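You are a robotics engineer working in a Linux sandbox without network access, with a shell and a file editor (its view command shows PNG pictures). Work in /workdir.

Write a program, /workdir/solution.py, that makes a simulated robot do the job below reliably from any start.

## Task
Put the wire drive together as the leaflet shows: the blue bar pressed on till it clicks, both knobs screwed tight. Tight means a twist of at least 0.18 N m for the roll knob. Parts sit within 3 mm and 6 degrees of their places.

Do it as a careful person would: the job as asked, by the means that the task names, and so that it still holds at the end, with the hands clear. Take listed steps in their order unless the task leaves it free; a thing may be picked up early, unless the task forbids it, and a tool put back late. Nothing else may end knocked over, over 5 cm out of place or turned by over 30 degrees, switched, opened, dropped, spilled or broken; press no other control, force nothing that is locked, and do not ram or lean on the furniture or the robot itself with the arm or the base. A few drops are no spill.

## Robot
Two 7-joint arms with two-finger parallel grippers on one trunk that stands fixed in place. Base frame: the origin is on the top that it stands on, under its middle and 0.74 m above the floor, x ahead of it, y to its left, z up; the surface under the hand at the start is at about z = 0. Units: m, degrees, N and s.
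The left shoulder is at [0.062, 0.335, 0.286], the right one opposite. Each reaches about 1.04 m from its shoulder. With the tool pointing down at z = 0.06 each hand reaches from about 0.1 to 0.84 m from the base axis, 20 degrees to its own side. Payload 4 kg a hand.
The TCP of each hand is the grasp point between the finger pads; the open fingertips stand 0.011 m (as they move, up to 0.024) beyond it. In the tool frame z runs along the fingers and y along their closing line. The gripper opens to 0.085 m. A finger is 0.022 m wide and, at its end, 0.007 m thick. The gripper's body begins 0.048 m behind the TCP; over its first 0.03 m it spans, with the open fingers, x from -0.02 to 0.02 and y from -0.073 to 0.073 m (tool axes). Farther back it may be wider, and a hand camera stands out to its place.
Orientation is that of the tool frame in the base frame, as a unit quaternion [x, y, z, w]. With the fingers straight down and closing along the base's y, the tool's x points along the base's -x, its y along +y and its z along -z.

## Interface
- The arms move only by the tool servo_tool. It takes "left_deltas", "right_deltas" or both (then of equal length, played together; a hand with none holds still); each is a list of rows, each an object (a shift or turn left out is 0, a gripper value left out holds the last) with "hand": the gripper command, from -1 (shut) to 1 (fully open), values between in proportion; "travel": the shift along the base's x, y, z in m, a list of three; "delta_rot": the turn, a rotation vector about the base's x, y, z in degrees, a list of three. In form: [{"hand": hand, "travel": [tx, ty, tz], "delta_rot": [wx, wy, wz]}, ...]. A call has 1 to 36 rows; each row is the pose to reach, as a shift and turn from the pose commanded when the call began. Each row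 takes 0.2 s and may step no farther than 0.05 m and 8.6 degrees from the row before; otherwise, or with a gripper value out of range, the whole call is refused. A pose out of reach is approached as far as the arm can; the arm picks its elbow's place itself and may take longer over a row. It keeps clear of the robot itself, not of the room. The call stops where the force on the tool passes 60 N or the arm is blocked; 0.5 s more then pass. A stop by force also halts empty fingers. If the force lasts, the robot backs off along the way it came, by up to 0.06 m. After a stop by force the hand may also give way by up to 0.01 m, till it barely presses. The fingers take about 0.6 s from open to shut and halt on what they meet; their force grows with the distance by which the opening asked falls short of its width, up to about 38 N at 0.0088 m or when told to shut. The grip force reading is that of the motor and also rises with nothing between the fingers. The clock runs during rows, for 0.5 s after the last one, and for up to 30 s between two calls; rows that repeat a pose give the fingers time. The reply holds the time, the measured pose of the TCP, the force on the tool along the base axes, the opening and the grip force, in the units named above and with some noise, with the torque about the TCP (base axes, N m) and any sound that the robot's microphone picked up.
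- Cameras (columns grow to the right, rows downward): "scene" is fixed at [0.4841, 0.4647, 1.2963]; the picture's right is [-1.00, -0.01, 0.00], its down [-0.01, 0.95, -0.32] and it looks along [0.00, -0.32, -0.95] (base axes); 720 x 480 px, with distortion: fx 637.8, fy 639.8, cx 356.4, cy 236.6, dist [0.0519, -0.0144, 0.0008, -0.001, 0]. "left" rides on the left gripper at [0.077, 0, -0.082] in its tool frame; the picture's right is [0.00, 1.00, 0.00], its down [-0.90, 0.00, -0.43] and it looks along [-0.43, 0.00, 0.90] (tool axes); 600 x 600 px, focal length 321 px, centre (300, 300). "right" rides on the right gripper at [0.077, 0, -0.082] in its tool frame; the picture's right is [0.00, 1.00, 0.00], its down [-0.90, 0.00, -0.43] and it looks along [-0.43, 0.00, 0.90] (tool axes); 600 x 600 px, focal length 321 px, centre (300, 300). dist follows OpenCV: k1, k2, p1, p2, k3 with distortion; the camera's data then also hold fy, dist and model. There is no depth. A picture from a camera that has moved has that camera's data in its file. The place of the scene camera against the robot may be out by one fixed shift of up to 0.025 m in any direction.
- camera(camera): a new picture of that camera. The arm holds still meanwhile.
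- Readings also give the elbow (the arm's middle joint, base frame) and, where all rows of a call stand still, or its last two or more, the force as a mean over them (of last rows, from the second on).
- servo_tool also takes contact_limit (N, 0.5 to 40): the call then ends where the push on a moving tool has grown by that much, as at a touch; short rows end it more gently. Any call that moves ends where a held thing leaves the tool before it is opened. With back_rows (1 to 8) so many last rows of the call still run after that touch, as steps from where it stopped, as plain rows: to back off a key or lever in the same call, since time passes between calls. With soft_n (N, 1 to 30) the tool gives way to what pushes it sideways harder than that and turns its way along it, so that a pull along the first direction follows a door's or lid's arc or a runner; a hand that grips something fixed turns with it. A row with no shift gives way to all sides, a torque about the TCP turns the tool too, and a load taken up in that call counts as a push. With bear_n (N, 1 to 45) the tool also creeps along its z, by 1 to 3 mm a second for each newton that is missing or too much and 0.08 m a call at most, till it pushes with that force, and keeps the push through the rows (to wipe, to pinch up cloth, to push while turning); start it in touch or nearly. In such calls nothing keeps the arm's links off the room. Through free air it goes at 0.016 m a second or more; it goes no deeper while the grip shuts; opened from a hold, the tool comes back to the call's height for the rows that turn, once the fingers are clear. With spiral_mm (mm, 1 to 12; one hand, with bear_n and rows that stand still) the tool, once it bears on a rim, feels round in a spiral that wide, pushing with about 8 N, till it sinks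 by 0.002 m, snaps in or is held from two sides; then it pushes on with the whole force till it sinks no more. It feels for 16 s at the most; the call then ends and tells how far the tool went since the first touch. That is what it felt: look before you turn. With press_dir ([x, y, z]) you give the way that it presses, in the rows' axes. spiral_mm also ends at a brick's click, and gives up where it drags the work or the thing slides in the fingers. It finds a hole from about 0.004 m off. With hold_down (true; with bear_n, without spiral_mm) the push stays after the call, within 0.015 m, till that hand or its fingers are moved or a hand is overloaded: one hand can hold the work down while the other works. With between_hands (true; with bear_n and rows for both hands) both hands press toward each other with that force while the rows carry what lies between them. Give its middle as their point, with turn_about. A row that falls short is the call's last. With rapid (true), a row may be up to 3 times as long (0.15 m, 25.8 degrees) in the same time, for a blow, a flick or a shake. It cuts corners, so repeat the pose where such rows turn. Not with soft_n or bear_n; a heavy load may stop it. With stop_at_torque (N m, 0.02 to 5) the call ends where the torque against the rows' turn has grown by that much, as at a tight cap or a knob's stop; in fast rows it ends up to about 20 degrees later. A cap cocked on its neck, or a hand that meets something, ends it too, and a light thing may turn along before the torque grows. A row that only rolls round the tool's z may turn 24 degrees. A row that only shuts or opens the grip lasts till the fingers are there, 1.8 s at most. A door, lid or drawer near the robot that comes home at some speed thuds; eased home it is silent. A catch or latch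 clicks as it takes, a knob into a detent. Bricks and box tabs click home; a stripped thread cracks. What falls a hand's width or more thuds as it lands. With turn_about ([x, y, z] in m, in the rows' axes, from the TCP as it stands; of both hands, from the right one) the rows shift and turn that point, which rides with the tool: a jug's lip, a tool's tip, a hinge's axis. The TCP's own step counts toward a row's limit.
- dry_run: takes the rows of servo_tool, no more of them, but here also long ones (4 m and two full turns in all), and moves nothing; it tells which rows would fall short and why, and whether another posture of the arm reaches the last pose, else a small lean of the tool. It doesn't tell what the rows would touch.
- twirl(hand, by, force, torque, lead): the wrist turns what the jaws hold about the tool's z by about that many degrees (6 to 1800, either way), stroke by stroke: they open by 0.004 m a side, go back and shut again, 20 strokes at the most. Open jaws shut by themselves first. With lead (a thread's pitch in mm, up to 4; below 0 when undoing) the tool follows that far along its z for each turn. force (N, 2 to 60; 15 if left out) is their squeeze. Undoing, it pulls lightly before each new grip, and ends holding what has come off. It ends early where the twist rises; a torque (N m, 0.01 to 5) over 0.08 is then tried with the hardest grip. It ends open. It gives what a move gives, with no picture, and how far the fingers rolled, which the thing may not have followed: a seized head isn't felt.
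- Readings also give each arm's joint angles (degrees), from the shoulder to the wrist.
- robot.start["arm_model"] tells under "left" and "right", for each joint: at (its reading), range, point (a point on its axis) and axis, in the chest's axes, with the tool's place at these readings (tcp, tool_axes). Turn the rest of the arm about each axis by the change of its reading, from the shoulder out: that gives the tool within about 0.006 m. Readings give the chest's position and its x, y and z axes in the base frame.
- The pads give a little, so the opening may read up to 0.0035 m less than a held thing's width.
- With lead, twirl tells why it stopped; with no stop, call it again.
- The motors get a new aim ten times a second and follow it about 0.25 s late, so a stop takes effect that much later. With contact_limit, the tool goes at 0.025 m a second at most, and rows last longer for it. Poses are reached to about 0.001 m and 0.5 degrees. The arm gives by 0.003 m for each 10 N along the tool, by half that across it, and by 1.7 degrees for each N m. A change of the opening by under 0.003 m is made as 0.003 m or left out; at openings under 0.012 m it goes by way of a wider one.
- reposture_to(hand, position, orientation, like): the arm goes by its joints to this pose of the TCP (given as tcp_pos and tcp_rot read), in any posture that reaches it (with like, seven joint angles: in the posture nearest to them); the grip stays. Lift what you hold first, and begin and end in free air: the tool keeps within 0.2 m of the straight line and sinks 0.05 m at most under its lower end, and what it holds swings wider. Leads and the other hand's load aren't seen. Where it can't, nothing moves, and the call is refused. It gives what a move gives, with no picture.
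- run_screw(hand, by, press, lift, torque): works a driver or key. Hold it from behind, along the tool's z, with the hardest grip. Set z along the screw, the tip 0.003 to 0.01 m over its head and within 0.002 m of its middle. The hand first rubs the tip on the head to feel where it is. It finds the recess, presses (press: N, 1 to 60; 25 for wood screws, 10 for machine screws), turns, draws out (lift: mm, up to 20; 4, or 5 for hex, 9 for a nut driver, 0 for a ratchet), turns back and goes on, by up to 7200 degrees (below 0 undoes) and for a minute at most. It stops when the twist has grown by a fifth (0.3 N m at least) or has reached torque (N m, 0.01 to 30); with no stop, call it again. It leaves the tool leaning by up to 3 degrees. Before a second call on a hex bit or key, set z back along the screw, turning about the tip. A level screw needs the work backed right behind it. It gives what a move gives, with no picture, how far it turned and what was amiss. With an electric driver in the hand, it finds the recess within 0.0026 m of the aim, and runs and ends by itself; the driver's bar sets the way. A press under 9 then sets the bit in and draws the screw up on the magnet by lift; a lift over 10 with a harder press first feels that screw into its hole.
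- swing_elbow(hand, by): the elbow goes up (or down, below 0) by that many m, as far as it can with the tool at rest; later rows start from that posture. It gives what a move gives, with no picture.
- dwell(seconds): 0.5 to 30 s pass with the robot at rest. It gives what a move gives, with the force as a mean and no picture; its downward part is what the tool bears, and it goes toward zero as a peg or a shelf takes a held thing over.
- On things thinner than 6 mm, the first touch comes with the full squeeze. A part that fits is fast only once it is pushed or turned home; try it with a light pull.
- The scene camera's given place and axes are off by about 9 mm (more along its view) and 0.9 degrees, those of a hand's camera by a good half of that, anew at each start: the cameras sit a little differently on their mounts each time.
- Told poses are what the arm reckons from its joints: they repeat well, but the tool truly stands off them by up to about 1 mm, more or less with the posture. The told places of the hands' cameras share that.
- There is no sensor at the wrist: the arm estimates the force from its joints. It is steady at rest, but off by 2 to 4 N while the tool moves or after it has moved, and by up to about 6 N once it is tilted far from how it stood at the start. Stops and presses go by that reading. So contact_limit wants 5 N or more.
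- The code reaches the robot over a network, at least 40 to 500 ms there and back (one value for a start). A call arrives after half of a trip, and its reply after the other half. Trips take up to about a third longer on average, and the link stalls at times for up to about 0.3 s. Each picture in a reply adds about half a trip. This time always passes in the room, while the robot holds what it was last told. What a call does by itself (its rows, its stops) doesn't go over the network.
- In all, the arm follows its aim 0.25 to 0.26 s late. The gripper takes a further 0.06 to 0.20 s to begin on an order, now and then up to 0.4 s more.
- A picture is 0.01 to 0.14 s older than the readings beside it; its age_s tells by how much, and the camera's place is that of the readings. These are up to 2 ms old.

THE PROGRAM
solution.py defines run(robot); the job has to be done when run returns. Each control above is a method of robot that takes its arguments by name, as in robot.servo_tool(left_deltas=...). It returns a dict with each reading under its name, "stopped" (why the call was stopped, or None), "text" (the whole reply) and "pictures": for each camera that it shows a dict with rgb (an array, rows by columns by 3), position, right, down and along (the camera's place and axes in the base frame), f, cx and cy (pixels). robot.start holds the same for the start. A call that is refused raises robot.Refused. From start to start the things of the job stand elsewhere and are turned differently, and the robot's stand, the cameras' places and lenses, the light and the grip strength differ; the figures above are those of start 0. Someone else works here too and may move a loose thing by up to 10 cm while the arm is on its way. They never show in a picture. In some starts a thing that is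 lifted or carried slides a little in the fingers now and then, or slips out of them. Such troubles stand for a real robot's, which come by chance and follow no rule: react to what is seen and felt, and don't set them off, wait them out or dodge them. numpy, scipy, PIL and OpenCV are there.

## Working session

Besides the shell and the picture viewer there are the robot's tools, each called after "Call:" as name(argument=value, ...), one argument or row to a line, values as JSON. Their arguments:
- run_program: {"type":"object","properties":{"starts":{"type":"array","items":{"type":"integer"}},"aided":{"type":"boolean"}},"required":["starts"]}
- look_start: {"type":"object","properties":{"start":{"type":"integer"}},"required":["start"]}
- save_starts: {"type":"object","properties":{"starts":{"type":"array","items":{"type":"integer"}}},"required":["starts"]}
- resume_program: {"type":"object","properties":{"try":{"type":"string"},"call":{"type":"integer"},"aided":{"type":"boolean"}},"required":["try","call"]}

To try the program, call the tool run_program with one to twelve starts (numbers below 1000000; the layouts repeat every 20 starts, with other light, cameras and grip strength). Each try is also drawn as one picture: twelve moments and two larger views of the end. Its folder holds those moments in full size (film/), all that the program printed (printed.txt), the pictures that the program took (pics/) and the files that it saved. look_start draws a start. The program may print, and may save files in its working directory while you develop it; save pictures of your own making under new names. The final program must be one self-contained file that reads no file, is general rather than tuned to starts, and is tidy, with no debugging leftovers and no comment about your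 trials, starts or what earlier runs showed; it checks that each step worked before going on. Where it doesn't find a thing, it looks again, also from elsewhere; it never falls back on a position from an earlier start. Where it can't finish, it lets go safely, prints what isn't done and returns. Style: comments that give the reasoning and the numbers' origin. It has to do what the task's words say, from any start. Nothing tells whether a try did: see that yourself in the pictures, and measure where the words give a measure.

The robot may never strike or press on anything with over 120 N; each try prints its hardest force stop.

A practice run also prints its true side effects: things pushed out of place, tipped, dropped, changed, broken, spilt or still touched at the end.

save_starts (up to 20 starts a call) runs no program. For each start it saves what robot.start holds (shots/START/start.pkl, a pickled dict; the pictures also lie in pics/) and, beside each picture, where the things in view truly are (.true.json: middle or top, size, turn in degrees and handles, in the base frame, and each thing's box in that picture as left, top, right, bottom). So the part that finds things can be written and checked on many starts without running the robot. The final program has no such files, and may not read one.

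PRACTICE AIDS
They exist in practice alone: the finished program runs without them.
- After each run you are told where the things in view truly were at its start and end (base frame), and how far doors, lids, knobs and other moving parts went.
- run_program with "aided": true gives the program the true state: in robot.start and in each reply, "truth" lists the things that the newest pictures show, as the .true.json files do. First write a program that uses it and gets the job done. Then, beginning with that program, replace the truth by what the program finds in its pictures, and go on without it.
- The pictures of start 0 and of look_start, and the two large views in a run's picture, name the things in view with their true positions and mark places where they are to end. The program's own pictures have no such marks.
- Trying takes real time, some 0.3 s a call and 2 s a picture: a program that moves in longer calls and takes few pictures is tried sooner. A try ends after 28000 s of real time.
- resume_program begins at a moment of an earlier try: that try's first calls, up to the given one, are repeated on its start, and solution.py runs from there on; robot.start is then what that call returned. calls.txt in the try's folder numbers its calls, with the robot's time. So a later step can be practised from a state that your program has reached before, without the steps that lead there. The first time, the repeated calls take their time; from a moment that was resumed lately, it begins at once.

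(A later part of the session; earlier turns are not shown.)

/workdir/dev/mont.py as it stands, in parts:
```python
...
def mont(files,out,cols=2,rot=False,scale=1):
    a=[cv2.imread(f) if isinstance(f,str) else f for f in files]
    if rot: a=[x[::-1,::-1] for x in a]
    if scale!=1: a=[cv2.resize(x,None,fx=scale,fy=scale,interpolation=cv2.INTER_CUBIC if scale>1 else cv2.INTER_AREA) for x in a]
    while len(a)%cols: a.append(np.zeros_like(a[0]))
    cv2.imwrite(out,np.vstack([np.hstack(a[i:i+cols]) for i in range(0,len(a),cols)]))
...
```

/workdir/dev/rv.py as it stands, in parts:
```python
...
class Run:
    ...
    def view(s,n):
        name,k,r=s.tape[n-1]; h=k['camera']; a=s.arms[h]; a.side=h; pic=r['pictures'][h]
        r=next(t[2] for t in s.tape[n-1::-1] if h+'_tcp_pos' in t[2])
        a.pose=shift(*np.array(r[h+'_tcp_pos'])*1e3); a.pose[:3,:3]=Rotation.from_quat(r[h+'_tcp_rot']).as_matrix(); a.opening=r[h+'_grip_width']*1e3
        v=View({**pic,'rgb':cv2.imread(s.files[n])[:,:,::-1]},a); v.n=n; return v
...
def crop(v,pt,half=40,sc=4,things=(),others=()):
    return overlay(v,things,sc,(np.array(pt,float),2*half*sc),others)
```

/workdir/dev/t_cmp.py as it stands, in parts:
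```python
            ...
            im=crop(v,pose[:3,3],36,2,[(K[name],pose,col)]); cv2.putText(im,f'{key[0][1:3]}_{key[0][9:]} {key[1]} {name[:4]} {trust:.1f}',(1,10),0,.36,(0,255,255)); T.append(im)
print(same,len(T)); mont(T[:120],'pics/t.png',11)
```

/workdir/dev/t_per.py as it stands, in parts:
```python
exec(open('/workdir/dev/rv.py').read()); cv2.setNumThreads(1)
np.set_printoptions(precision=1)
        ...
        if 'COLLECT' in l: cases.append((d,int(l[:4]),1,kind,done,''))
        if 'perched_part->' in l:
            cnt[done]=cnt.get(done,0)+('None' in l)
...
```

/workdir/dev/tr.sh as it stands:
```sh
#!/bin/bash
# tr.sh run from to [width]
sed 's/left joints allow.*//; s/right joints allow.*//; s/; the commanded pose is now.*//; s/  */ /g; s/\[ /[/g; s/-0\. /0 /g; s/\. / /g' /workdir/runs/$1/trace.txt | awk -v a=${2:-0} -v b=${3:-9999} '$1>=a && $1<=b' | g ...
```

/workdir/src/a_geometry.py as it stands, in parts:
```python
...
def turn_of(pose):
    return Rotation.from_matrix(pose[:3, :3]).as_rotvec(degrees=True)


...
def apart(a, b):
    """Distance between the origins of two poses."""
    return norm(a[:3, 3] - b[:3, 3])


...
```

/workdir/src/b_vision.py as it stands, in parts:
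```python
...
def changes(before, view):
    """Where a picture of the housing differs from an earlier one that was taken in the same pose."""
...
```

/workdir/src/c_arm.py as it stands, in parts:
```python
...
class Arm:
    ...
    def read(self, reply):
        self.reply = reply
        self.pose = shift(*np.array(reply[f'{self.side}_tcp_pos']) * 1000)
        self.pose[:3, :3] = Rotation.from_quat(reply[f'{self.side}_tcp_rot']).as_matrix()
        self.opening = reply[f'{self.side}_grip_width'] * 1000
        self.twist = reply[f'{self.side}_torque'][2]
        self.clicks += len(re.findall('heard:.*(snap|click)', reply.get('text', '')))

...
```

```bash
cd /workdir && for s in 212 213 214 225; do echo == $s; dev/tr.sh 024_start$s 0 9999 120 | grep -E "DROPPED|perched_part|!!|^ *[0-9]+ install" | sed 's/Setback //; s/perched_part->/pp/; s/P\[[^]]*\] *$//' | awk '{printf "%s | ", $0} END {print ""}' | cut -c1-1500; done; cat > dev/t_chg.py <<'E'
exec(open('/workdir/dev/rv.py').read())
# t_chg.py run n x,y,z half
r=Run(sys.argv[1]); N=int(sys.argv[2]); pt=[float(x) for x in sys.argv[3].split(',')]; half=int(sys.argv[4]); bare=[r.view(k) for k in r.close if 0] 
first=sorted(k for k in r.files if k<=r.close[-1])[-6:]; bare=[v for v in map(r.view,first) if v.tool[2,3]<200]
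V=[r.view(n) for n in sorted(k for k in r.files if k<=N)[-len(bare):]]; T=[];U=[]
for b,v in zip(bare,V):
    print(apart(b.tool,v.tool),turn_of(inv(b.tool)@v.tool)); c=changes(b,v); T.append(crop(v,pt,half,360//(2*half)+1)); v.rgb=v.rgb*(0.35+0.65*c[...,None]); U.append(crop(v,pt,half,360//(2*half)+1))
mont(T+U,'pics/t.png',len(T))
E
```

```text
== 212
 34 install wire guide  |  65 install drive roll  |  86 DROPPED T[352.6 121 91.6 -0.2 0.1 102.2] |  86 !! the drive roll slipped out | 112 install drive roll  | 116 !! the drive roll is not where it was | 133 pp None  (11s cpu) | 143 DROPPED T[496.6 22 119.3 -0.1 -0.1 90.2] | 143 !! the drive roll slipped out | 167 pp None  (11s cpu) | 190 install pressure roll  | 193 !! the pressure roll is not where it was | 199 !! the pressure roll is not where it was | 216 pp None  (11s cpu) | 226 DROPPED T[564.5 -19.9 119.6 0 0 90.8] | 226 !! the pressure roll slipped out | 250 pp <pressure roll P[552 1.3 75.8 44.7 29.6 -126.7] d3.6>  (10s cpu) | 296 install pressure roll  | 299 !! the pressure roll is not where it was | 316 pp None  (9s cpu) | 326 DROPPED T[478.5 -4.1 116.5 -0.3 0.2 85.4] | 326 !! the pressure roll slipped out | 350 pp None  (8s cpu) | 398 !! no pressure roll was found | 414 pp None  (10s cpu) | 462 !! no pressure roll was found | 478 pp None  (11s cpu) | 526 !! Unfinished no pressure roll was found | 
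== 213
 34 install wire guide  |  45 !! the wire guide slipped out |  71 install drive roll  |  79 !! the fingers missed the drive roll |  91 DROPPED T[614.7 23 119.3 0.1 0.1 90.4] |  91 !! the drive roll slipped out | 115 pp <drive roll T[630.5 131.2 6.6 1.1 -0.9 -132.8] d3.7>  (7s cpu) | 130 !! the drive roll is not where it was | 155 install drive roll  | 165 DROPPED T[529.6 30.2 117 0.6 0.1 102.6] | 165 !! the drive roll slipped out | 189 pp <drive roll P[513.6 34.8 64 -1.3 1.1 -154.7] d3.9>  (12s cpu) | 197 !! the drive roll slipped out | 223 install pressure roll  | 231 DROPPED T[589.6 137.4 114.3 0.4 0.1 143.3] | 231 !! the pressure roll slipped out | 243 !! the pressure roll slipped out | 269 install pressure roll  | 279 DROPPED T[527.1 -32.5 116 0.3 -0.1 110.7] | 279 !! the pressure roll slipped out | 303 pp <pressure roll P[511.8 -34.9 63.7 -0.3 -0.5 24.9] d3.7>  (10s cpu) | 346 install wire guide P[581.5 -0.4 71 0 0 -0.1] -0.21  | 346 install keeper bar  | 356 DROPPED T[604.6 -14.9 119.1 0.1 -0.2 -179.7] | 356 !! the keeper bar slipped out | 380 pp None  (6s cpu) | 431 !! no keeper bar was found | 447 pp None  (7s cpu) | 498 !! no keeper bar was found | 514 pp None  (6s cpu) | 565 !! Unfinished no keeper bar was found | 
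== 214
 34 install wire guide  |  75 install drive roll  |  88 DROPPED T[564 24.6 118.2 -0.1 -0.1 89.8] |  88 !! the drive roll slipped out | 112 pp None  (8s cpu) | 135 install drive roll  | 139 !! the drive roll is not where it was | 156 pp None  (11s cpu) | 168 DROPPED T[480.8 4.2 118.5 0 -0.4 109.6] | 168 !! the drive roll slipped out | 192 pp None  (10s cpu) | 235 !! the drive roll slipped out | 261 install pressure roll  | 270 DROPPED T[565 -20.1 132.4 -0.2 0 90.3] | 270 !! the pressure roll slipped out | 293 pp None  (10s cpu) | 303 !! the pressure roll has slid too far in the fingers | 324 pp None  (8s cpu) | 350 install pressure roll  | 364 pp None  (9s cpu) | 368 !! the pressure roll is not where it was | 385 pp None  (11s cpu) | 442 !! no pressure roll was found | 458 pp None  (11s cpu) | 461 !! the pressure roll is not where it was | 477 pp None  (11s cpu) | 534 !! no pressure roll was found | 550 pp None  (9s cpu) | 553 !! the pressure roll is not where it was | 569 pp None  (9s cpu) | 626 !! Unfinished no pressure roll was found | 
== 225
 33 install wire guide  |  56 install drive roll  |  67 !! the fingers missed the drive roll |  79 DROPPED T[219.9 -41.2 119 0.4 -0.1 -135.5] |  79 !! the drive roll slipped out | 102 pp <drive roll P[226.1 -20.4 76.4 81.6 -39.8 15.1] d3.8>  (11s cpu) | 149 install drive roll  | 158 DROPPED T[369.8 -151.9 107.8 -0.2 -0.3 154.2] | 158 !! the drive roll slipped out | 184 install pressure roll  | 207 DROPPED T[251 -11.1 119.6 0.3 0.1 -135.1] | 207 !! the pressure roll slipped out | 230 pp <pressure roll P[263.5 8.5 64 0.9 -1 149.4] d3.6>  (10s cpu) | 264 install pressure roll  | 273 !! the pressure roll slipped out | 298 DROPPED T[299.8 -44.7 118 0.4 0.2 -140.8] | 298 !! the pressure roll slipped out | 321 pp None  (9s cpu) |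 390 install wire guide P[260.3 -48.9 71 0 0 134.9] -0.22  | 390 install keeper bar  | 412 DROPPED T[262.8 -2.5 131.8 0.2 -0.1 -50.9] | 412 !! the keeper bar slipped out | 434 pp None  (6s cpu) | 472 install roll knob  | 494 DROPPED T[242.4 -9.9 147.3 0.3 -0.2 -146.4] | 494 !! the roll knob slipped out | 516 pp None  (10s cpu) | 567 install roll knob  | 580 pp None  (9s cpu) | 590 DROPPED T[271.8 -78.2 148 0.3 0.5 -61.6] | 590 !! the roll knob slipped out | 612 pp None  (12s cpu) | 618 !! the fingers missed the roll knob | 
```

```bash
cd /workdir && ls && wc -l src/*.py && cat build.sh && ls runs* tries* 2>/dev/null | head -50
```

```text
build.sh
dev
pics
runs
shots
solution.py
src
start0
  381 src/a_geometry.py
  552 src/b_vision.py
  142 src/c_arm.py
  309 src/d_plan.py
  444 src/e_job.py
 1828 total
#!/bin/bash
# build.sh final | build.sh [flag=value,...]
cd /workdir
if [ "$1" = final ]; then cat src/[a-z]_*.py > solution.py
else (cat src/[a-z]_*.py; sed "s/DEVFLAGS/$1/" dev/tail.py) > solution.py; fi
python3 -c "import ast;ast.parse(open('solution.py').read())" && wc -l solution.py
runs:
002_start4
003_start0
004_start0
005_start0
006_start0
007_start0
008_start0
009_start0
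010_start0
011_start0
012_start0
013_start0
013_start1
013_start2
013_start3
013_start4
013_start5
013_start6
013_start7
013_start8
013_start9
014_start10
014_start11
014_start12
014_start13
014_start14
014_start15
014_start16
014_start17
014_start18
014_start19
015_start0
016_start0
016_start12
018_start0
018_start12
018_start7
020_start106
020_start108
020_start109
020_start110
020_start111
020_start113
020_start114
020_start115
020_start116
020_start117
021_start120
021_start121
```

```bash
cd /workdir && cat src/a_geometry.py src/b_vision.py
```

```text
"""Put the wire drive together as its leaflet shows.

Both hand cameras survey the table for the leaflet and the drive's housing. The hand on the
leaflet's open side then does the work and the other one is parked. Its camera is calibrated
on the housing, and every part is measured on the table, again in the fingers, and once more
in its place. Parts that lie too far out, too close to something, or on their side are first
stood on a free spot.

Lengths are in mm and angles in degrees; only the calls to the robot use metres. A pose is a
4 x 4 matrix. Sizes of things and of the hand were measured in hand-camera pictures.
"""
import contextlib
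import functools
import itertools
import re
from collections import Counter, namedtuple

import cv2
import numpy as np
from numpy.linalg import inv, norm
from scipy.optimize import least_squares
from scipy.spatial.transform import Rotation

UP = np.array([0.0, 0.0, 1.0])
FULLY_OPEN = 85.0  # the gripper


class Setback(Exception):
    """One attempt failed; the step may be tried again."""


class Unfinished(Exception):
    """The job cannot be finished."""


# ---------------------------------------------------------------------------- geometry

def shift(x=0.0, y=0.0, z=0.0):
    pose = np.eye(4)
    pose[:3, 3] = x, y, z
    return pose


def turn(x=0.0, y=0.0, z=0.0):
    """The turn given by a rotation vector."""
    pose = np.eye(4)
    pose[:3, :3] = Rotation.from_rotvec([x, y, z], degrees=True).as_matrix()
    return pose


def nudge(values):
    return shift(*values[:3]) @ turn(*values[3:6])


def turn_of(pose):
    return Rotation.from_matrix(pose[:3, :3]).as_rotvec(degrees=True)


def yaw_of(pose):
    return np.degrees(np.arctan2(pose[1, 0], pose[0, 0]))


def apply(pose, points):
    return points @ pose[:3, :3].T + pose[:3, 3]


def unit(vector):
    return vector / np.maximum(norm(vector, axis=-1, keepdims=True), 1e-9)


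def angle_between(a, b):
    return np.degrees(np.arctan2(norm(np.cross(a, b)), a @ b))


def apart(a, b):
    """Distance between the origins of two poses."""
    return norm(a[:3, 3] - b[:3, 3])


def circle(count):
    angles = np.linspace(0, 2 * np.pi, count, endpoint=False)
    return np.c_[np.cos(angles), np.sin(angles), np.zeros(count)]


class Solid:
    """A box, or a drum round its own z axis."""

    def __init__(self, pose, half, is_round=False):
        self.pose, self.half, self.is_round = pose, np.array(half, float), is_round

    def moved(self, pose):
        return Solid(pose @ self.pose, self.half, self.is_round)

    def grown(self, margin):
        return Solid(self.pose, self.half + margin, self.is_round)

    def local(self, points):
        return (points - self.pose[:3, 3]) @ self.pose[:3, :3]

    def distance(self, points):
        """Distance of points from the surface, negative inside."""
        local = self.local(points)
        over = np.abs(local) - self.half
        if self.is_round:
            over = np.c_[np.hypot(local[:, 0], local[:, 1]) - self.half[0], over[:, 2]]
        return norm(np.maximum(over, 0), axis=1) + np.minimum(over.max(1), 0)

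    def hides(self, points, eye):
        """Which lines of sight from the eye to the points pass through the solid."""
        start = self.local(eye)
        way = self.local(points) - start + 1e-9
        low, high = (-self.half - start) / way, (self.half - start) / way
        enter, leave = np.minimum(low, high), np.maximum(low, high)
        if self.is_round:
            square = (way[:, :2] ** 2).sum(1)
            middle = -(way[:, :2] @ start[:2]) / square
            outside = (start[:2] @ start[:2] - self.half[0] ** 2) / square
            chord = np.sqrt(np.maximum(middle ** 2 - outside, 0))
            enter[:, :2], leave[:, :2] = (middle - chord)[:, None], (middle + chord)[:, None]
        enter, leave = enter.max(1), leave.min(1)
        return (enter < leave) & (enter < 1) & (leave > 0)

    def corners(self):
        if self.is_round:
            signs = np.vstack([circle(24) + UP, circle(24) - UP])
        else:
            signs = np.array(list(itertools.product((-1, 1), repeat=3)))
        return apply(self.pose, signs * self.half)

    def skin(self, step):
        """Points on the surface, no more than about `step` apart."""
        ticks = [np.linspace(-1, 1, int(np.ceil(2 * half / step)) + 1) for half in self.half]
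        grid = np.stack(np.meshgrid(*ticks), -1).reshape(-1, 3)
        grid = grid[np.abs(grid).max(1) == 1]
        if self.is_round:
            grid[:, :2] = unit(grid[:, :2]) * np.abs(grid[:, :2]).max(1, keepdims=True)
        return apply(self.pose, grid * self.half)

    def rims(self):
        """Points along the edges, the edges' directions and the two faces' normals (own axes)."""
        if self.is_round:
            out = np.tile(circle(int(3 * self.half[0]) + 8), (2, 1))
            ends = np.repeat([UP, -UP], len(out) // 2, axis=0)
            return (out + ends) * self.half, np.cross(UP, out), out, ends
        rows = []
        for axis, one, two in itertools.product(range(3), (-1, 1), (-1, 1)):
            along, first, second = np.roll(np.eye(3), -axis, axis=0) * [[1], [one], [two]]
            for share in np.linspace(-0.8, 0.8, int(min(self.half[axis], 20)) + 1):
                rows.append([(share * along + first + second) * self.half, along, first, second])
        return np.array(rows).transpose(1, 0, 2)

    def edges(self, eye, creases):
        """Points and directions of the outline, and of the creases between two seen faces."""
        eye = self.local(eye)
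        points, along, first, second = self.rims()
        sight = unit(eye - points)
        one, two = (first * sight).sum(1), (second * sight).sum(1)
        # A face seen nearly edge-on puts its crease too close to the outline to tell apart.
        shown = (one * two < 0) | (creases & (np.minimum(one, two) > 0.2))
        points, along = points[shown], along[shown]
        if self.is_round and np.hypot(*eye[:2]) > 2 * self.half[0] and self.half[2] > 3:
            share = self.half[0] / np.hypot(*eye[:2])
            toward = unit(eye * [1, 1, 0])
            for side, level in itertools.product((-1, 1), (-0.6, 0, 0.6)):
                out = share * toward + side * np.sqrt(1 - share ** 2) * np.cross(UP, toward)
                points = np.vstack([points, (out + level * UP) * self.half])
                along = np.vstack([along, UP])
        return apply(self.pose, points), along @ self.pose[:3, :3].T

    def mouths(self):
        """Points and directions of the two rims, for a solid that stands for a hole."""
        points, along, _, _ = self.rims()
        level = along[:, 2] == 0
        return apply(self.pose, points[level]), along[level] @ self.pose[:3, :3].T


def box(x0, x1, y0, y1, z0, z1):
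    low, high = np.minimum([x0, y0, z0], [x1, y1, z1]), np.maximum([x0, y0, z0], [x1, y1, z1])
    return Solid(shift(*(low + high) / 2), (high - low) / 2)


def block(length, width, z0, z1, x=0.0, y=0.0):
    return box(x - length / 2, x + length / 2, y - width / 2, y + width / 2, z0, z1)


def drum(radius, z0, z1, x=0.0, y=0.0):
    return Solid(shift(x, y, (z0 + z1) / 2), (radius, radius, (z1 - z0) / 2), True)


def rod(radius, start, end):
    way = np.subtract(end, start)
    axis = unit(np.cross(UP, way)) * angle_between(UP, way)
    pose = shift(*np.add(start, end) / 2) @ turn(*axis)
    return Solid(pose, (radius, radius, norm(way) / 2), True)


def placed(solids, pose, margin=0.0):
    return [solid.moved(pose).grown(margin) for solid in solids]


def hidden_by(solids, points, eye):
    hidden = np.zeros(len(points), bool)
    for solid in solids:
        hidden |= solid.hides(points, eye)
    return hidden


# ---------------------------------------------------------------------------- the things

class Shape:
    """Solids, the holes through them, and which of them show as edges in a picture."""

    def __init__(self, solids, holes=(), traced=None):
        self.solids, self.holes, self.traced = solids, holes, traced

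    def edges(self, eye):
        pieces = [solid.edges(eye, creases=not self.traced) for solid in self.traced or self.solids]
        pieces += [hole.mouths() for hole in self.holes]
        points, along = (np.vstack(column) for column in zip(*pieces))
        shown = ~hidden_by([solid.grown(-0.3) for solid in self.solids], points, eye)
        return points[shown], along[shown]


# The housing's frame: origin on the table under the guide's socket, x along the wire, y away
# from the motor. Its place is measured on the four black collars and the socket's mouth.
SHAFTS, PINS = [(34, 19.1), (-34, 19.1)], [(34, -15.5), (-34, -15.5)]
PIN_TOP = 80.5
COLLARS = ([drum(11.9, 58, 61, *at) for at in SHAFTS] + [drum(8.9, 58, 61, *at) for at in PINS])
HOUSING = Shape(
    [box(-76, 76, -44, 47, 48, 58), box(-64, 64, -42, 40, 0, 48), block(172, 22, 0, 5),
     rod(21, (-25, -125, 28), (-25, -40, 28)), block(25, 18.5, 58, 62.2), *COLLARS]
    + [solid for at in SHAFTS for solid in (block(12.6, 12.6, 61, 71, *at), drum(4, 71, PIN_TOP, *at))]
    + [solid for at in PINS for solid in (drum(5.6, 61, 73.5, *at), drum(3.4, 73.5, PIN_TOP, *at))]
    + [solid for side in (-1, 1) for solid in (block(14, 14, 58, 73, 69 * side),
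                                               rod(3, (52 * side, 0, 67), (85 * side, 0, 67)))],
    holes=[block(19.2, 13.1, 58, 62.2)], traced=COLLARS)

# The leaflet is an A3 board, 265 high, that leans back by 30 degrees on a foot. Its frame:
# origin in the middle of the board's lower edge, x along that edge, y to the back.
LEAFLET_LENGTH, LEAFLET_LEAN = 420, 30


def leaflet_solids(pose, length):
    """Board and foot, grown by the 8 mm to which their place is known."""
    return placed([box(-length / 2, length / 2, 0, 6, 0, 306).moved(turn(x=-LEAFLET_LEAN)),
                   box(-length / 2, length / 2, 0, 195, 0, 4)], pose, 8)


# The board's face, and the frame that is printed 8 mm inside its edge.
BOARD = Shape(placed([block(LEAFLET_LENGTH - 2 * inset, 0.1, inset, 306 - inset) for inset in (0, 8)],
                     turn(x=-LEAFLET_LEAN)))

# The robot's own post with its clamp and pole, and the feet of the arms.
STAND = [drum(52, 0, 72), box(-75, 66, -33, 33, 70, 97), drum(45, 97, 400, -55),
         drum(50, 0, 300, 60, 335), drum(50, 0, 300, 60, -335)]


# A line along which the pads can close squarely, a part's width there, and where each pad can touch it.
Pinch = namedtuple('Pinch', 'line width faces')


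class Kind(Shape):
    """A kind of part. Its frame has its origin in the middle of the part, z up.

    The solids and holes are given from its underside, and as pictures show them: chamfers
    set their edges in a little. `period` is the turn after which it looks and fits the same,
    0 if it is round. `topples` are the other ways in which it can lie. Of its `seats` on the
    housing it first meets something `entry` higher up, and drops by itself to `drop` above.
    To put it there the fingertips hold it `tips` above its underside, at one of the `offsets`
    from its middle; to right it, the pads close on a point `waist` above its underside.
    """

    def __init__(self, name, height, solids, holes, period, topples, seats, entry, drop,
                 tips, offsets, waist):
        centred = shift(z=-height / 2)
        super().__init__(placed(solids, centred), placed(holes, centred))
        self.name, self.height, self.period = name, height, period
        self.seats = [shift(x, y, z + height / 2) for x, y, z in seats]
        self.entry, self.drop = entry, drop
        self.tips, self.offsets, self.waist = tips - height / 2, offsets, waist - height / 2
        self.is_round = solids[0].is_round
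        self.is_roll = self.is_round and len(solids) == 1  # the same either way up
        self.skin = np.vstack([solid.skin(4) for solid in self.solids])
        # Points 3.5 mm under the surface, which surely show the part's colour and lie in nothing else.
        core = np.vstack([solid.grown(-3.5).skin(12) for solid in self.solids if solid.half.min() > 3.5])
        self.core = core[np.min([np.ones(len(core))] + [hole.distance(core) for hole in self.holes], 0) > 0]
        self.corners = np.vstack([solid.corners() for solid in self.solids])
        self.corners[:, 2] *= height / np.ptp(self.corners[:, 2])
        self.rests = [self.resting(pose) for pose in [np.eye(4), *topples]]
        # How it may be let go. A roll falls flat from a slant of 40 degrees; it would stay on its rim from 70.
        slants = [self.resting(turn(y=tilt)) for tilt in (20, 40, 140, 160, 180) if self.is_roll]
        self.lyings = np.array([rest @ turn(z=spin) for rest in self.rests + slants
                                for spin in range(0, 360, 10 if self.is_round and abs(rest[2, 2]) < 0.99 else 360)])
        lines = np.vstack([circle(36 if self.is_round else 4), UP, -UP])
        skin = np.vstack([solid.skin(1) for solid in self.solids])
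        self.pinches = [Pinch(line, np.ptp(self.corners @ line),
                              [skin[along > along.max() - 0.1] for along in (skin @ line, skin @ -line)])
                        for line in lines if np.ptp(self.corners @ line) < FULLY_OPEN]

    def resting(self, pose):
        """The same pose, raised or lowered till the part touches the table."""
        return shift(z=-apply(pose, self.corners)[:, 2].min()) @ pose

    def quarter_turns(self, pose):
        """How often the hand must turn the part about a level closing line to right it.

        The bar is too long to be pinched by its ends, so from its side it goes on end first.
        """
        if pose[2, 2] > 0.9 or self.is_roll and abs(pose[2, 2]) > 0.7:
            return 0
        return 2 if pose[2, 2] < -0.9 or self is BAR and abs(pose[2, 1]) > 0.9 else 1

    def settled(self, pose):
        """How the part comes to lie when it is let go on the table in this pose."""
        falls_flat = self.is_roll and pose[2, 2] < 0.99 and not self.quarter_turns(pose)
        return shift(*pose[:2, 3]) @ self.rests[0] if falls_flat else pose


ANY_FACE = [turn(x=90), turn(x=-90), turn(y=90), turn(y=-90), turn(x=180)]
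GUIDE = Kind('wire guide', 26, [block(17.7, 11.8, 0.1, 25.9)], [], 180, ANY_FACE,
             [(0, 0, 58)], entry=4.2, drop=0, tips=9, offsets=[0], waist=19)
DRIVE = Kind('drive roll', 12, [drum(18, 0.1, 11.9)], [block(13.9, 13.9, 0.1, 11.9)], 90, [turn(y=90)],
             [(*at, 61) for at in SHAFTS], entry=10, drop=0, tips=3.5, offsets=[0, -4, 4], waist=19)
PRESSURE = Kind('pressure roll', 12, [drum(15, 0.45, 11.55)], [drum(6.2, 0.45, 11.55)], 0, [turn(y=90)],
                [(*at, 61) for at in PINS], entry=12.5, drop=0, tips=3.5, offsets=[0, -5, 5], waist=19)
BAR = Kind('keeper bar', 15.5, [block(92, 15.9, 0.3, 12.7), block(43.3, 7.9, 12.7, 15.1)],
           [drum(4, 0.3, 12.7, x) for x in (-34, 34)], 180, ANY_FACE,
           [(0, -15.5, 74)], entry=6.5, drop=2.5, tips=3, offsets=[0, -22, 22], waist=19)
< truncated lines 329-674 >
...fixtures):
        rows, columns = view.rgb.shape[:2]
        coarse = np.stack(np.meshgrid(np.arange(0.5, columns, 2), np.arange(0.5, rows, 2)), -1)
        ground = view.on_level(coarse.reshape(-1, 2), 0)
        free = (norm(ground, axis=1) < 1100) & ~hidden_by(fixtures + view.hand(2.5), ground, view.eye)
        self.free = np.kron(free.reshape(coarse.shape[:2]), np.ones((2, 2))) > 0
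        red, green, blue = np.log(cv2.GaussianBlur(view.rgb, (0, 0), 0.7) + 8).transpose(2, 0, 1)
        channels = [(red + green + blue) / 3, red - green, blue - (red + green) / 2]
        # Floor and walls are bluer than the table, so its tint is found in the yellower pixels.
        usual = np.percentile(channels[2][self.free], 25) if self.free.any() else 0
        plain = (self.free & (np.abs(channels[2] - usual) < 0.09)).astype(np.float32)
        weight = cv2.blur(plain, (121, 121)) + 1e-3
        self.light, self.red, self.blue = (
            channel - (cv2.blur(channel * plain, (121, 121))
                       + 1e-3 * (channel * plain).sum() / max(plain.sum(), 1)) / weight
            for channel in channels)
        self.table = self.free & (np.abs(self.blue) < 0.09) & (np.abs(self.red) < 0.15) & (self.light > -1)

    def of(self, kind):
        """The pixels that may belong to such a part."""
        grey = (self.blue > 0.09) & (self.blue < 0.5) & (self.red < 0.3)
        brass = (self.blue < -0.25) & (self.red < 0.45)
        glint = (self.light > 0.2) & ~self.table
        return {GUIDE: self.red > 0.45, BAR: self.blue > 0.55, DRIVE: brass | glint,
                KNOB: (grey & (self.light < -0.3)) | (self.light < -1), PRESSURE: grey | glint}[kind]


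def best_silhouette(view, kind, rest, middle, votes):
    """Of the poses near a point that rest in one way, the one whose silhouette gathers most votes.

    Votes and silhouettes are cast on the point's level, where a shift hardly changes their shape.
    """
    def cast(points):
        rays = points - view.eye
        return view.eye + rays * (middle[2] - view.eye[2]) / np.minimum(rays[:, 2:], -1)

    cell, radius = 1 / view.detail_at(middle), norm(kind.corners, axis=1).max()
    ticks = np.arange(-2.5 * radius - 4, 2.5 * radius + 4, cell)
    level = middle + np.stack([*np.meshgrid(ticks, ticks), np.zeros((len(ticks),) * 2)], -1)
    pixels = view.project(level)
    votes = view.sample(pixels, votes) * view.inside(pixels)
    start = view.on_level(view.project(middle[None]), rest[2, 3])[0]
    period = 1 if kind.is_round and abs(rest[2, 2]) > 0.9 else 180
    best = (0, None)
    for yaw in range(0, period, 4 if kind is BAR else 10):
        pose = shift(*start[:2]) @ turn(z=yaw) @ rest
        stamp = filled([(cast(solid.corners()) - level[0, 0])[:, :2] / cell
                        for solid in placed(kind.solids, pose)], votes.shape)
        left, top, width, height = cv2.boundingRect(stamp)
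        if width:
            stamp = stamp[top:top + height, left:left + width].astype(np.float32)
            _, gain, _, at = cv2.minMaxLoc(cv2.matchTemplate(votes, stamp, cv2.TM_CCORR))
            if gain > best[0]:
                moved = np.subtract(at, (left, top)) * cell * (view.eye - start)[2] / (view.eye - middle)[2]
                best = (gain, shift(*moved) @ pose)
    return best


def squared_up(view, kind, pose):
    """The pose, a drive roll's being turned to fit its square hole.

    Seen from straight above, all level edges in that hole run along its sides.
    """
    if kind is not DRIVE or abs(pose[2, 2]) < 0.7:
        return pose
    xs, ys = np.meshgrid(*[np.arange(-13, 13.1, 0.5)] * 2)
    top = view.sample(view.project(apply(pose, np.stack([xs, ys, np.full_like(xs, kind.height / 2)], -1))))
    slopes = cv2.Sobel(top, -1, 1, 0, ksize=5) + 1j * cv2.Sobel(top, -1, 0, 1, ksize=5)
    slopes = slopes[np.hypot(xs, ys) < 12]
    return pose @ turn(z=np.angle((np.abs(slopes) * np.exp(4j * np.angle(slopes))).sum(), deg=True) / 4)


def in_sight(view, part, others):
    """The share of a part that lies inside the picture with nothing before it."""
    points = apply(part.pose, part.kind.corners)
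    return np.mean(view.inside(view.project(points), 4) & ~hidden_by(others + view.hand(1), points, view.eye))


def bush_shown(view, tints, pose):
    """How much less red a guide is where this pose has its bush than at its other end."""
    bush = BUSH * [np.sign(apply(inv(pose), view.eye)[0]), 1, 1]
    ring = 2 * circle(8)[:, ::-1]
    here, there = view.sample(view.project(apply(pose, np.array([bush + ring, bush * [1, 1, -1] + ring]))), tints.red)
    return np.mean(there - here)


def rim_outline(view, tints, kind, middle):
    """The pose near a point in which a roll that stands on its rim runs best along edges."""
    start = view.on_level(view.project(middle[None]), kind.rests[1][2, 3])[0]
    steps, turns = range(-16, 17, 2), np.array([turn(z=yaw) @ kind.rests[1] for yaw in range(0, 180, 6)])
    poses = np.vstack([shift(start[0] + x, start[1] + y) @ turns for x in steps for y in steps])
    return poses[Clues(view, tints, kind).scores(poses, 2.0).argmax()]


def resting_part(view, tints, kind, blob, middle, others):
    """A part as it lies on the table: upright, unless the picture clearly shows otherwise."""
    def consider(pose, merit, by_edges=False):
        pose = best_pose([view], kind, [shift(x, y) @ pose for x in range(-4, 5) for y in range(-4, 5)], others)
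        pose, borne_out = fit_pose([view], kind, squared_up(view, kind, pose), (2, 2, 0, 0, 0, 6), others)
        part = Part(kind, pose)
        shown, body = in_sight(view, part, others), (view.silhouette(part.solids()) > 0) & tints.free
        part.trust = borne_out * min(detail, 1.5) * shown ** 2
        least_support, least_overlap = (0.75, 0.7 * blob.sum()) if by_edges else (0.55, 0.4 * body.sum())
        if (borne_out > least_support and (body & blob).sum() > least_overlap
                and shown > (0.4 if part.is_upright() else 0.7)):
            bush = bush_shown(view, tints, pose) if kind is GUIDE else 0
            fits.append((borne_out + merit + 0.1 * part.is_upright() + 0.5 * bush, part))

    detail, fits = view.detail_at(middle), [(-np.inf, None)]
    # A black flank mirrors the table and looks like a deep shadow, so such pixels have no vote.
    votes = blob - (tints.table & ~blob) * np.clip(2 * tints.light + 1.6, 0, 1)
    options = [best_silhouette(view, kind, rest, middle, votes)
               for rest in (kind.rests if detail > 0.6 else kind.rests[:1])]
    most = max(gain for gain, _ in options)
    for gain, pose in options:
        if gain > 0.8 * most:
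            consider(pose, gain / most)
    # A steel roll on its rim mirrors the table in both faces; only its edges show all of it.
    if kind is PRESSURE and detail > 0.6 and max(fit[0] for fit in fits) < 1.9:
        consider(rim_outline(view, tints, kind, middle), 1, by_edges=True)
    return max(fits, key=lambda fit: fit[0])[1]


def part_in_blob(view, tints, kind, blob, others):
    """The part that a blob belongs to, if it has table round it; or None."""
    if blob.sum() < 25:
        return None
    middle = view.on_level(np.argwhere(blob).mean(0)[None, ::-1], kind.height / 2)[0]
    detail = view.detail_at(middle)
    footprint = np.prod(np.ptp(kind.corners, axis=0)[:2]) * detail ** 2
    is_grazing = unit(view.eye - middle)[2] < 0.35
    if detail < 0.4 or is_grazing or not 0.15 * footprint < blob.sum() < 6 * footprint:
        return None
    part = resting_part(view, tints, kind, blob, middle, others)
    if part is None:
        return None
    ring = (view.silhouette(part.solids(9)) > view.silhouette(part.solids(3))) & tints.free
    around = ring & tints.table & ~blob
    if around.sum() <= 0.6 * ring.sum():
        return None
    darker = np.median(tints.light[blob & (view.silhouette(part.solids()) > 0)]) - np.median(tints.light[around])
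    if kind is KNOB and darker > -0.3 or kind is PRESSURE and darker < -0.55:
        return None
    return part


def spot_parts(view, tints, fixtures):
    """The loose parts that a picture shows on the table; of two readings of one, the better."""
    readings = []
    for kind in (GUIDE, BAR, DRIVE, KNOB, PRESSURE):  # the least telling colour last
        sure = [solid for part in readings if part.trust > 0.7 for solid in part.solids(1.5)]
        mask = tints.of(kind) & tints.free & (view.silhouette(sure) == 0)
        mask = cv2.morphologyEx(mask.astype(np.uint8), cv2.MORPH_OPEN, np.ones((2, 2)))
        for contour in cv2.findContours(mask, cv2.RETR_EXTERNAL, cv2.CHAIN_APPROX_NONE)[0]:
            blob = cv2.drawContours(np.zeros_like(mask), [contour], 0, 1, cv2.FILLED) > 0
            for _ in range(2):  # two of a kind may touch
                part = part_in_blob(view, tints, kind, blob, fixtures + sure)
                if part is None:
                    break
                blob &= view.silhouette(part.solids(1.5)) == 0
                readings.append(part)
    parts = []
    for part in sorted(readings, key=lambda part: -part.trust):
        if not any(part.overlaps(other) for other in parts):
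            parts.append(part)
    return parts


class Clues:
    """What one picture says about very many poses of a part at once."""

    def __init__(self, view, tints, kind, where=True):
        self.view, self.core = view, kind.core.astype(np.float32)
        self.tint = cv2.GaussianBlur((tints.of(kind) & where).astype(np.float32), (0, 0), 2)
        soft = cv2.GaussianBlur(view.rgb, (0, 0), 1.0)
        # Squaring doubles a slope's angle, so that it does not matter which side is the lighter.
        squares = (((cv2.Sobel(soft, -1, 1, 0) + 1j * cv2.Sobel(soft, -1, 0, 1)) / 8) ** 2).sum(2)
        squares *= where / (np.abs(squares) + FAINT_EDGE ** 2)
        self.edges = np.dstack([squares.real, squares.imag]).astype(np.float32)
        rims = np.hstack([[apply(solid.pose, solid.rims()[0]), *solid.rims()[1:]] for solid in kind.solids])
        self.rims = rims[:, ::len(rims[0]) // 48].astype(np.float32)

    def scores(self, poses, blur):
        """How well each pose's rims run along edges, and its core has the part's colour."""
        view, poses = self.view, (inv(self.view.pose) @ poses).astype(np.float32)
        axes, origins = poses[:, :3, :3].transpose(0, 2, 1), poses[:, None, :3, 3]
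        points, along, first, second = self.rims
        sights = -origins @ poses[:, :3, :3] - points
        shown = ((sights * first).sum(2) > 0) | ((sights * second).sum(2) > 0)
        points, along = points @ axes + origins, along @ axes
        dx, dy = np.moveaxis(along[..., :2] - points[..., :2] * along[..., 2:] / points[..., 2:], 2, 0)
        edges = view.sample(view.pixels(points), cv2.GaussianBlur(self.edges, (0, 0), blur))
        agreement = (edges[..., 0] * (dy * dy - dx * dx) - edges[..., 1] * 2 * dx * dy) / (dx * dx + dy * dy + 1e-3)
        tinted = view.sample(view.pixels(self.core @ axes + origins), self.tint)
        return (agreement * shown).mean(1) + 0.3 * tinted.mean(1)


def varied(poses, shifts, turns):
    poses = poses.copy()
    poses[:, :3, :3] = turns.as_matrix() @ poses[:, :3, :3]
    poses[:, :3, 3] += shifts
    return poses


def changes(before, view):
    """Where a picture of the housing differs from an earlier one that was taken in the same pose."""
    pixels = np.moveaxis(np.indices(view.rgb.shape[:2])[::-1], 0, -1)
    old = before.sample(before.project(view.on_level(pixels.reshape(-1, 2), 60).reshape(*pixels.shape[:2], 3)))
    old, new = (np.log(cv2.GaussianBlur(rgb, (0, 0), 1.0) + 20) for rgb in (old, view.rgb))
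    new -= np.median(new - old)
    # The pose repeats to a millimetre, two pixels; the grain stays under 8 per cent.
    excess = np.maximum(cv2.erode(old, np.ones((5, 5))) - new, new - cv2.dilate(old, np.ones((5, 5))))
    differs = cv2.morphologyEx((excess.max(2) > 0.08).astype(np.uint8), cv2.MORPH_OPEN, np.ones((2, 2)))
    return cv2.erode(cv2.dilate(differs, np.ones((31, 31))), np.ones((17, 17))) > 0


def perched_part(pairs, kind, housing, known, fixtures):
    """A part that has come to lie anyhow on or against the housing, or None.

    `pairs` holds pictures from before and after. Random poses where they differ are scored, and
    the best of them in each place are varied ever less.
    """
    random, views = np.random.default_rng(0), [view for _, view in pairs]
    clues = [Clues(view, Tints(view, fixtures), kind, changes(before, view)) for before, view in pairs]
    radius, cell, corner = norm(kind.corners, axis=1).max(), 3, np.array([-150, -170, -6])
    grid = corner + cell * np.moveaxis(np.indices((100, 94, 48)), 0, -1)
    spots = apply(housing, grid.reshape(-1, 3))
    room = functools.reduce(np.minimum, (solid.distance(spots) for solid in known))
    is_free = ((room > 0) & (spots[:, 2] > 0)).reshape(grid.shape[:3])
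    tinted = np.mean([clue.view.sample(clue.view.project(spots.reshape(len(grid), -1, 3)), clue.tint)
                      for clue in clues], axis=0)
    spots = spots[(room < min(radius, 25)) & (spots[:, 2] > 4) & (tinted.ravel() > 0.45)]

    def possible(poses):
        cores = (inv(housing) @ poses)[:, :3] @ np.c_[kind.core, np.ones(len(kind.core))].T
        cells = np.round((cores - corner[:, None]) / cell).astype(int).swapaxes(0, 1)
        return poses[is_free.ravel()[np.ravel_multi_index(cells, is_free.shape, mode='clip')].all(1)]

    def best_of_places(poses, blur, each):
        """The best poses first, with no more than `each` from one cube as large as the part."""
        scores = [sum(clue.scores(poses[first:first + 5000], blur) for clue in clues)
                  for first in range(0, len(poses), 5000)]
        poses, counts = poses[np.argsort(-np.concatenate([[], *scores]))], Counter()
        places = map(tuple, (poses[:, :3, 3] // radius).tolist())
        return poses[[counts.update([place]) or counts[place] <= each for place in places]]

    if not len(spots):
        return None
    count = min(100 * len(spots), 200000)
    poses = varied(np.tile(np.eye(4), (count, 1, 1)), random.choice(spots, count), Rotation.random(count, random))
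    poses = best_of_places(possible(poses), 2.5, 40)[:3000]
    for spread in np.geomspace(3, 0.5, 8):
        shifts, turns = random.normal(0, spread, (2, 10 * len(poses), 3))
        children = varied(np.repeat(poses, 10, axis=0), shifts, Rotation.from_rotvec(turns / radius))
        poses = best_of_places(np.vstack([poses, possible(children)]), max(0.7 * spread, 1), 30)[:2000]
    fits = [fit_pose(views, kind, squared_up(views[0], kind, pose), (2, 2, 2, 6, 6, 6), known)
            for pose in best_of_places(poses, 1, 1)[:15]]
    fits = [(pose, borne_out) for pose, borne_out in fits if borne_out > 0.68 and len(possible(pose[None]))]
    pose, borne_out = max(fits, key=lambda fit: fit[1], default=(None, 0))
    return None if pose is None else Part(kind, pose, borne_out * len(views), is_perched=True)
```

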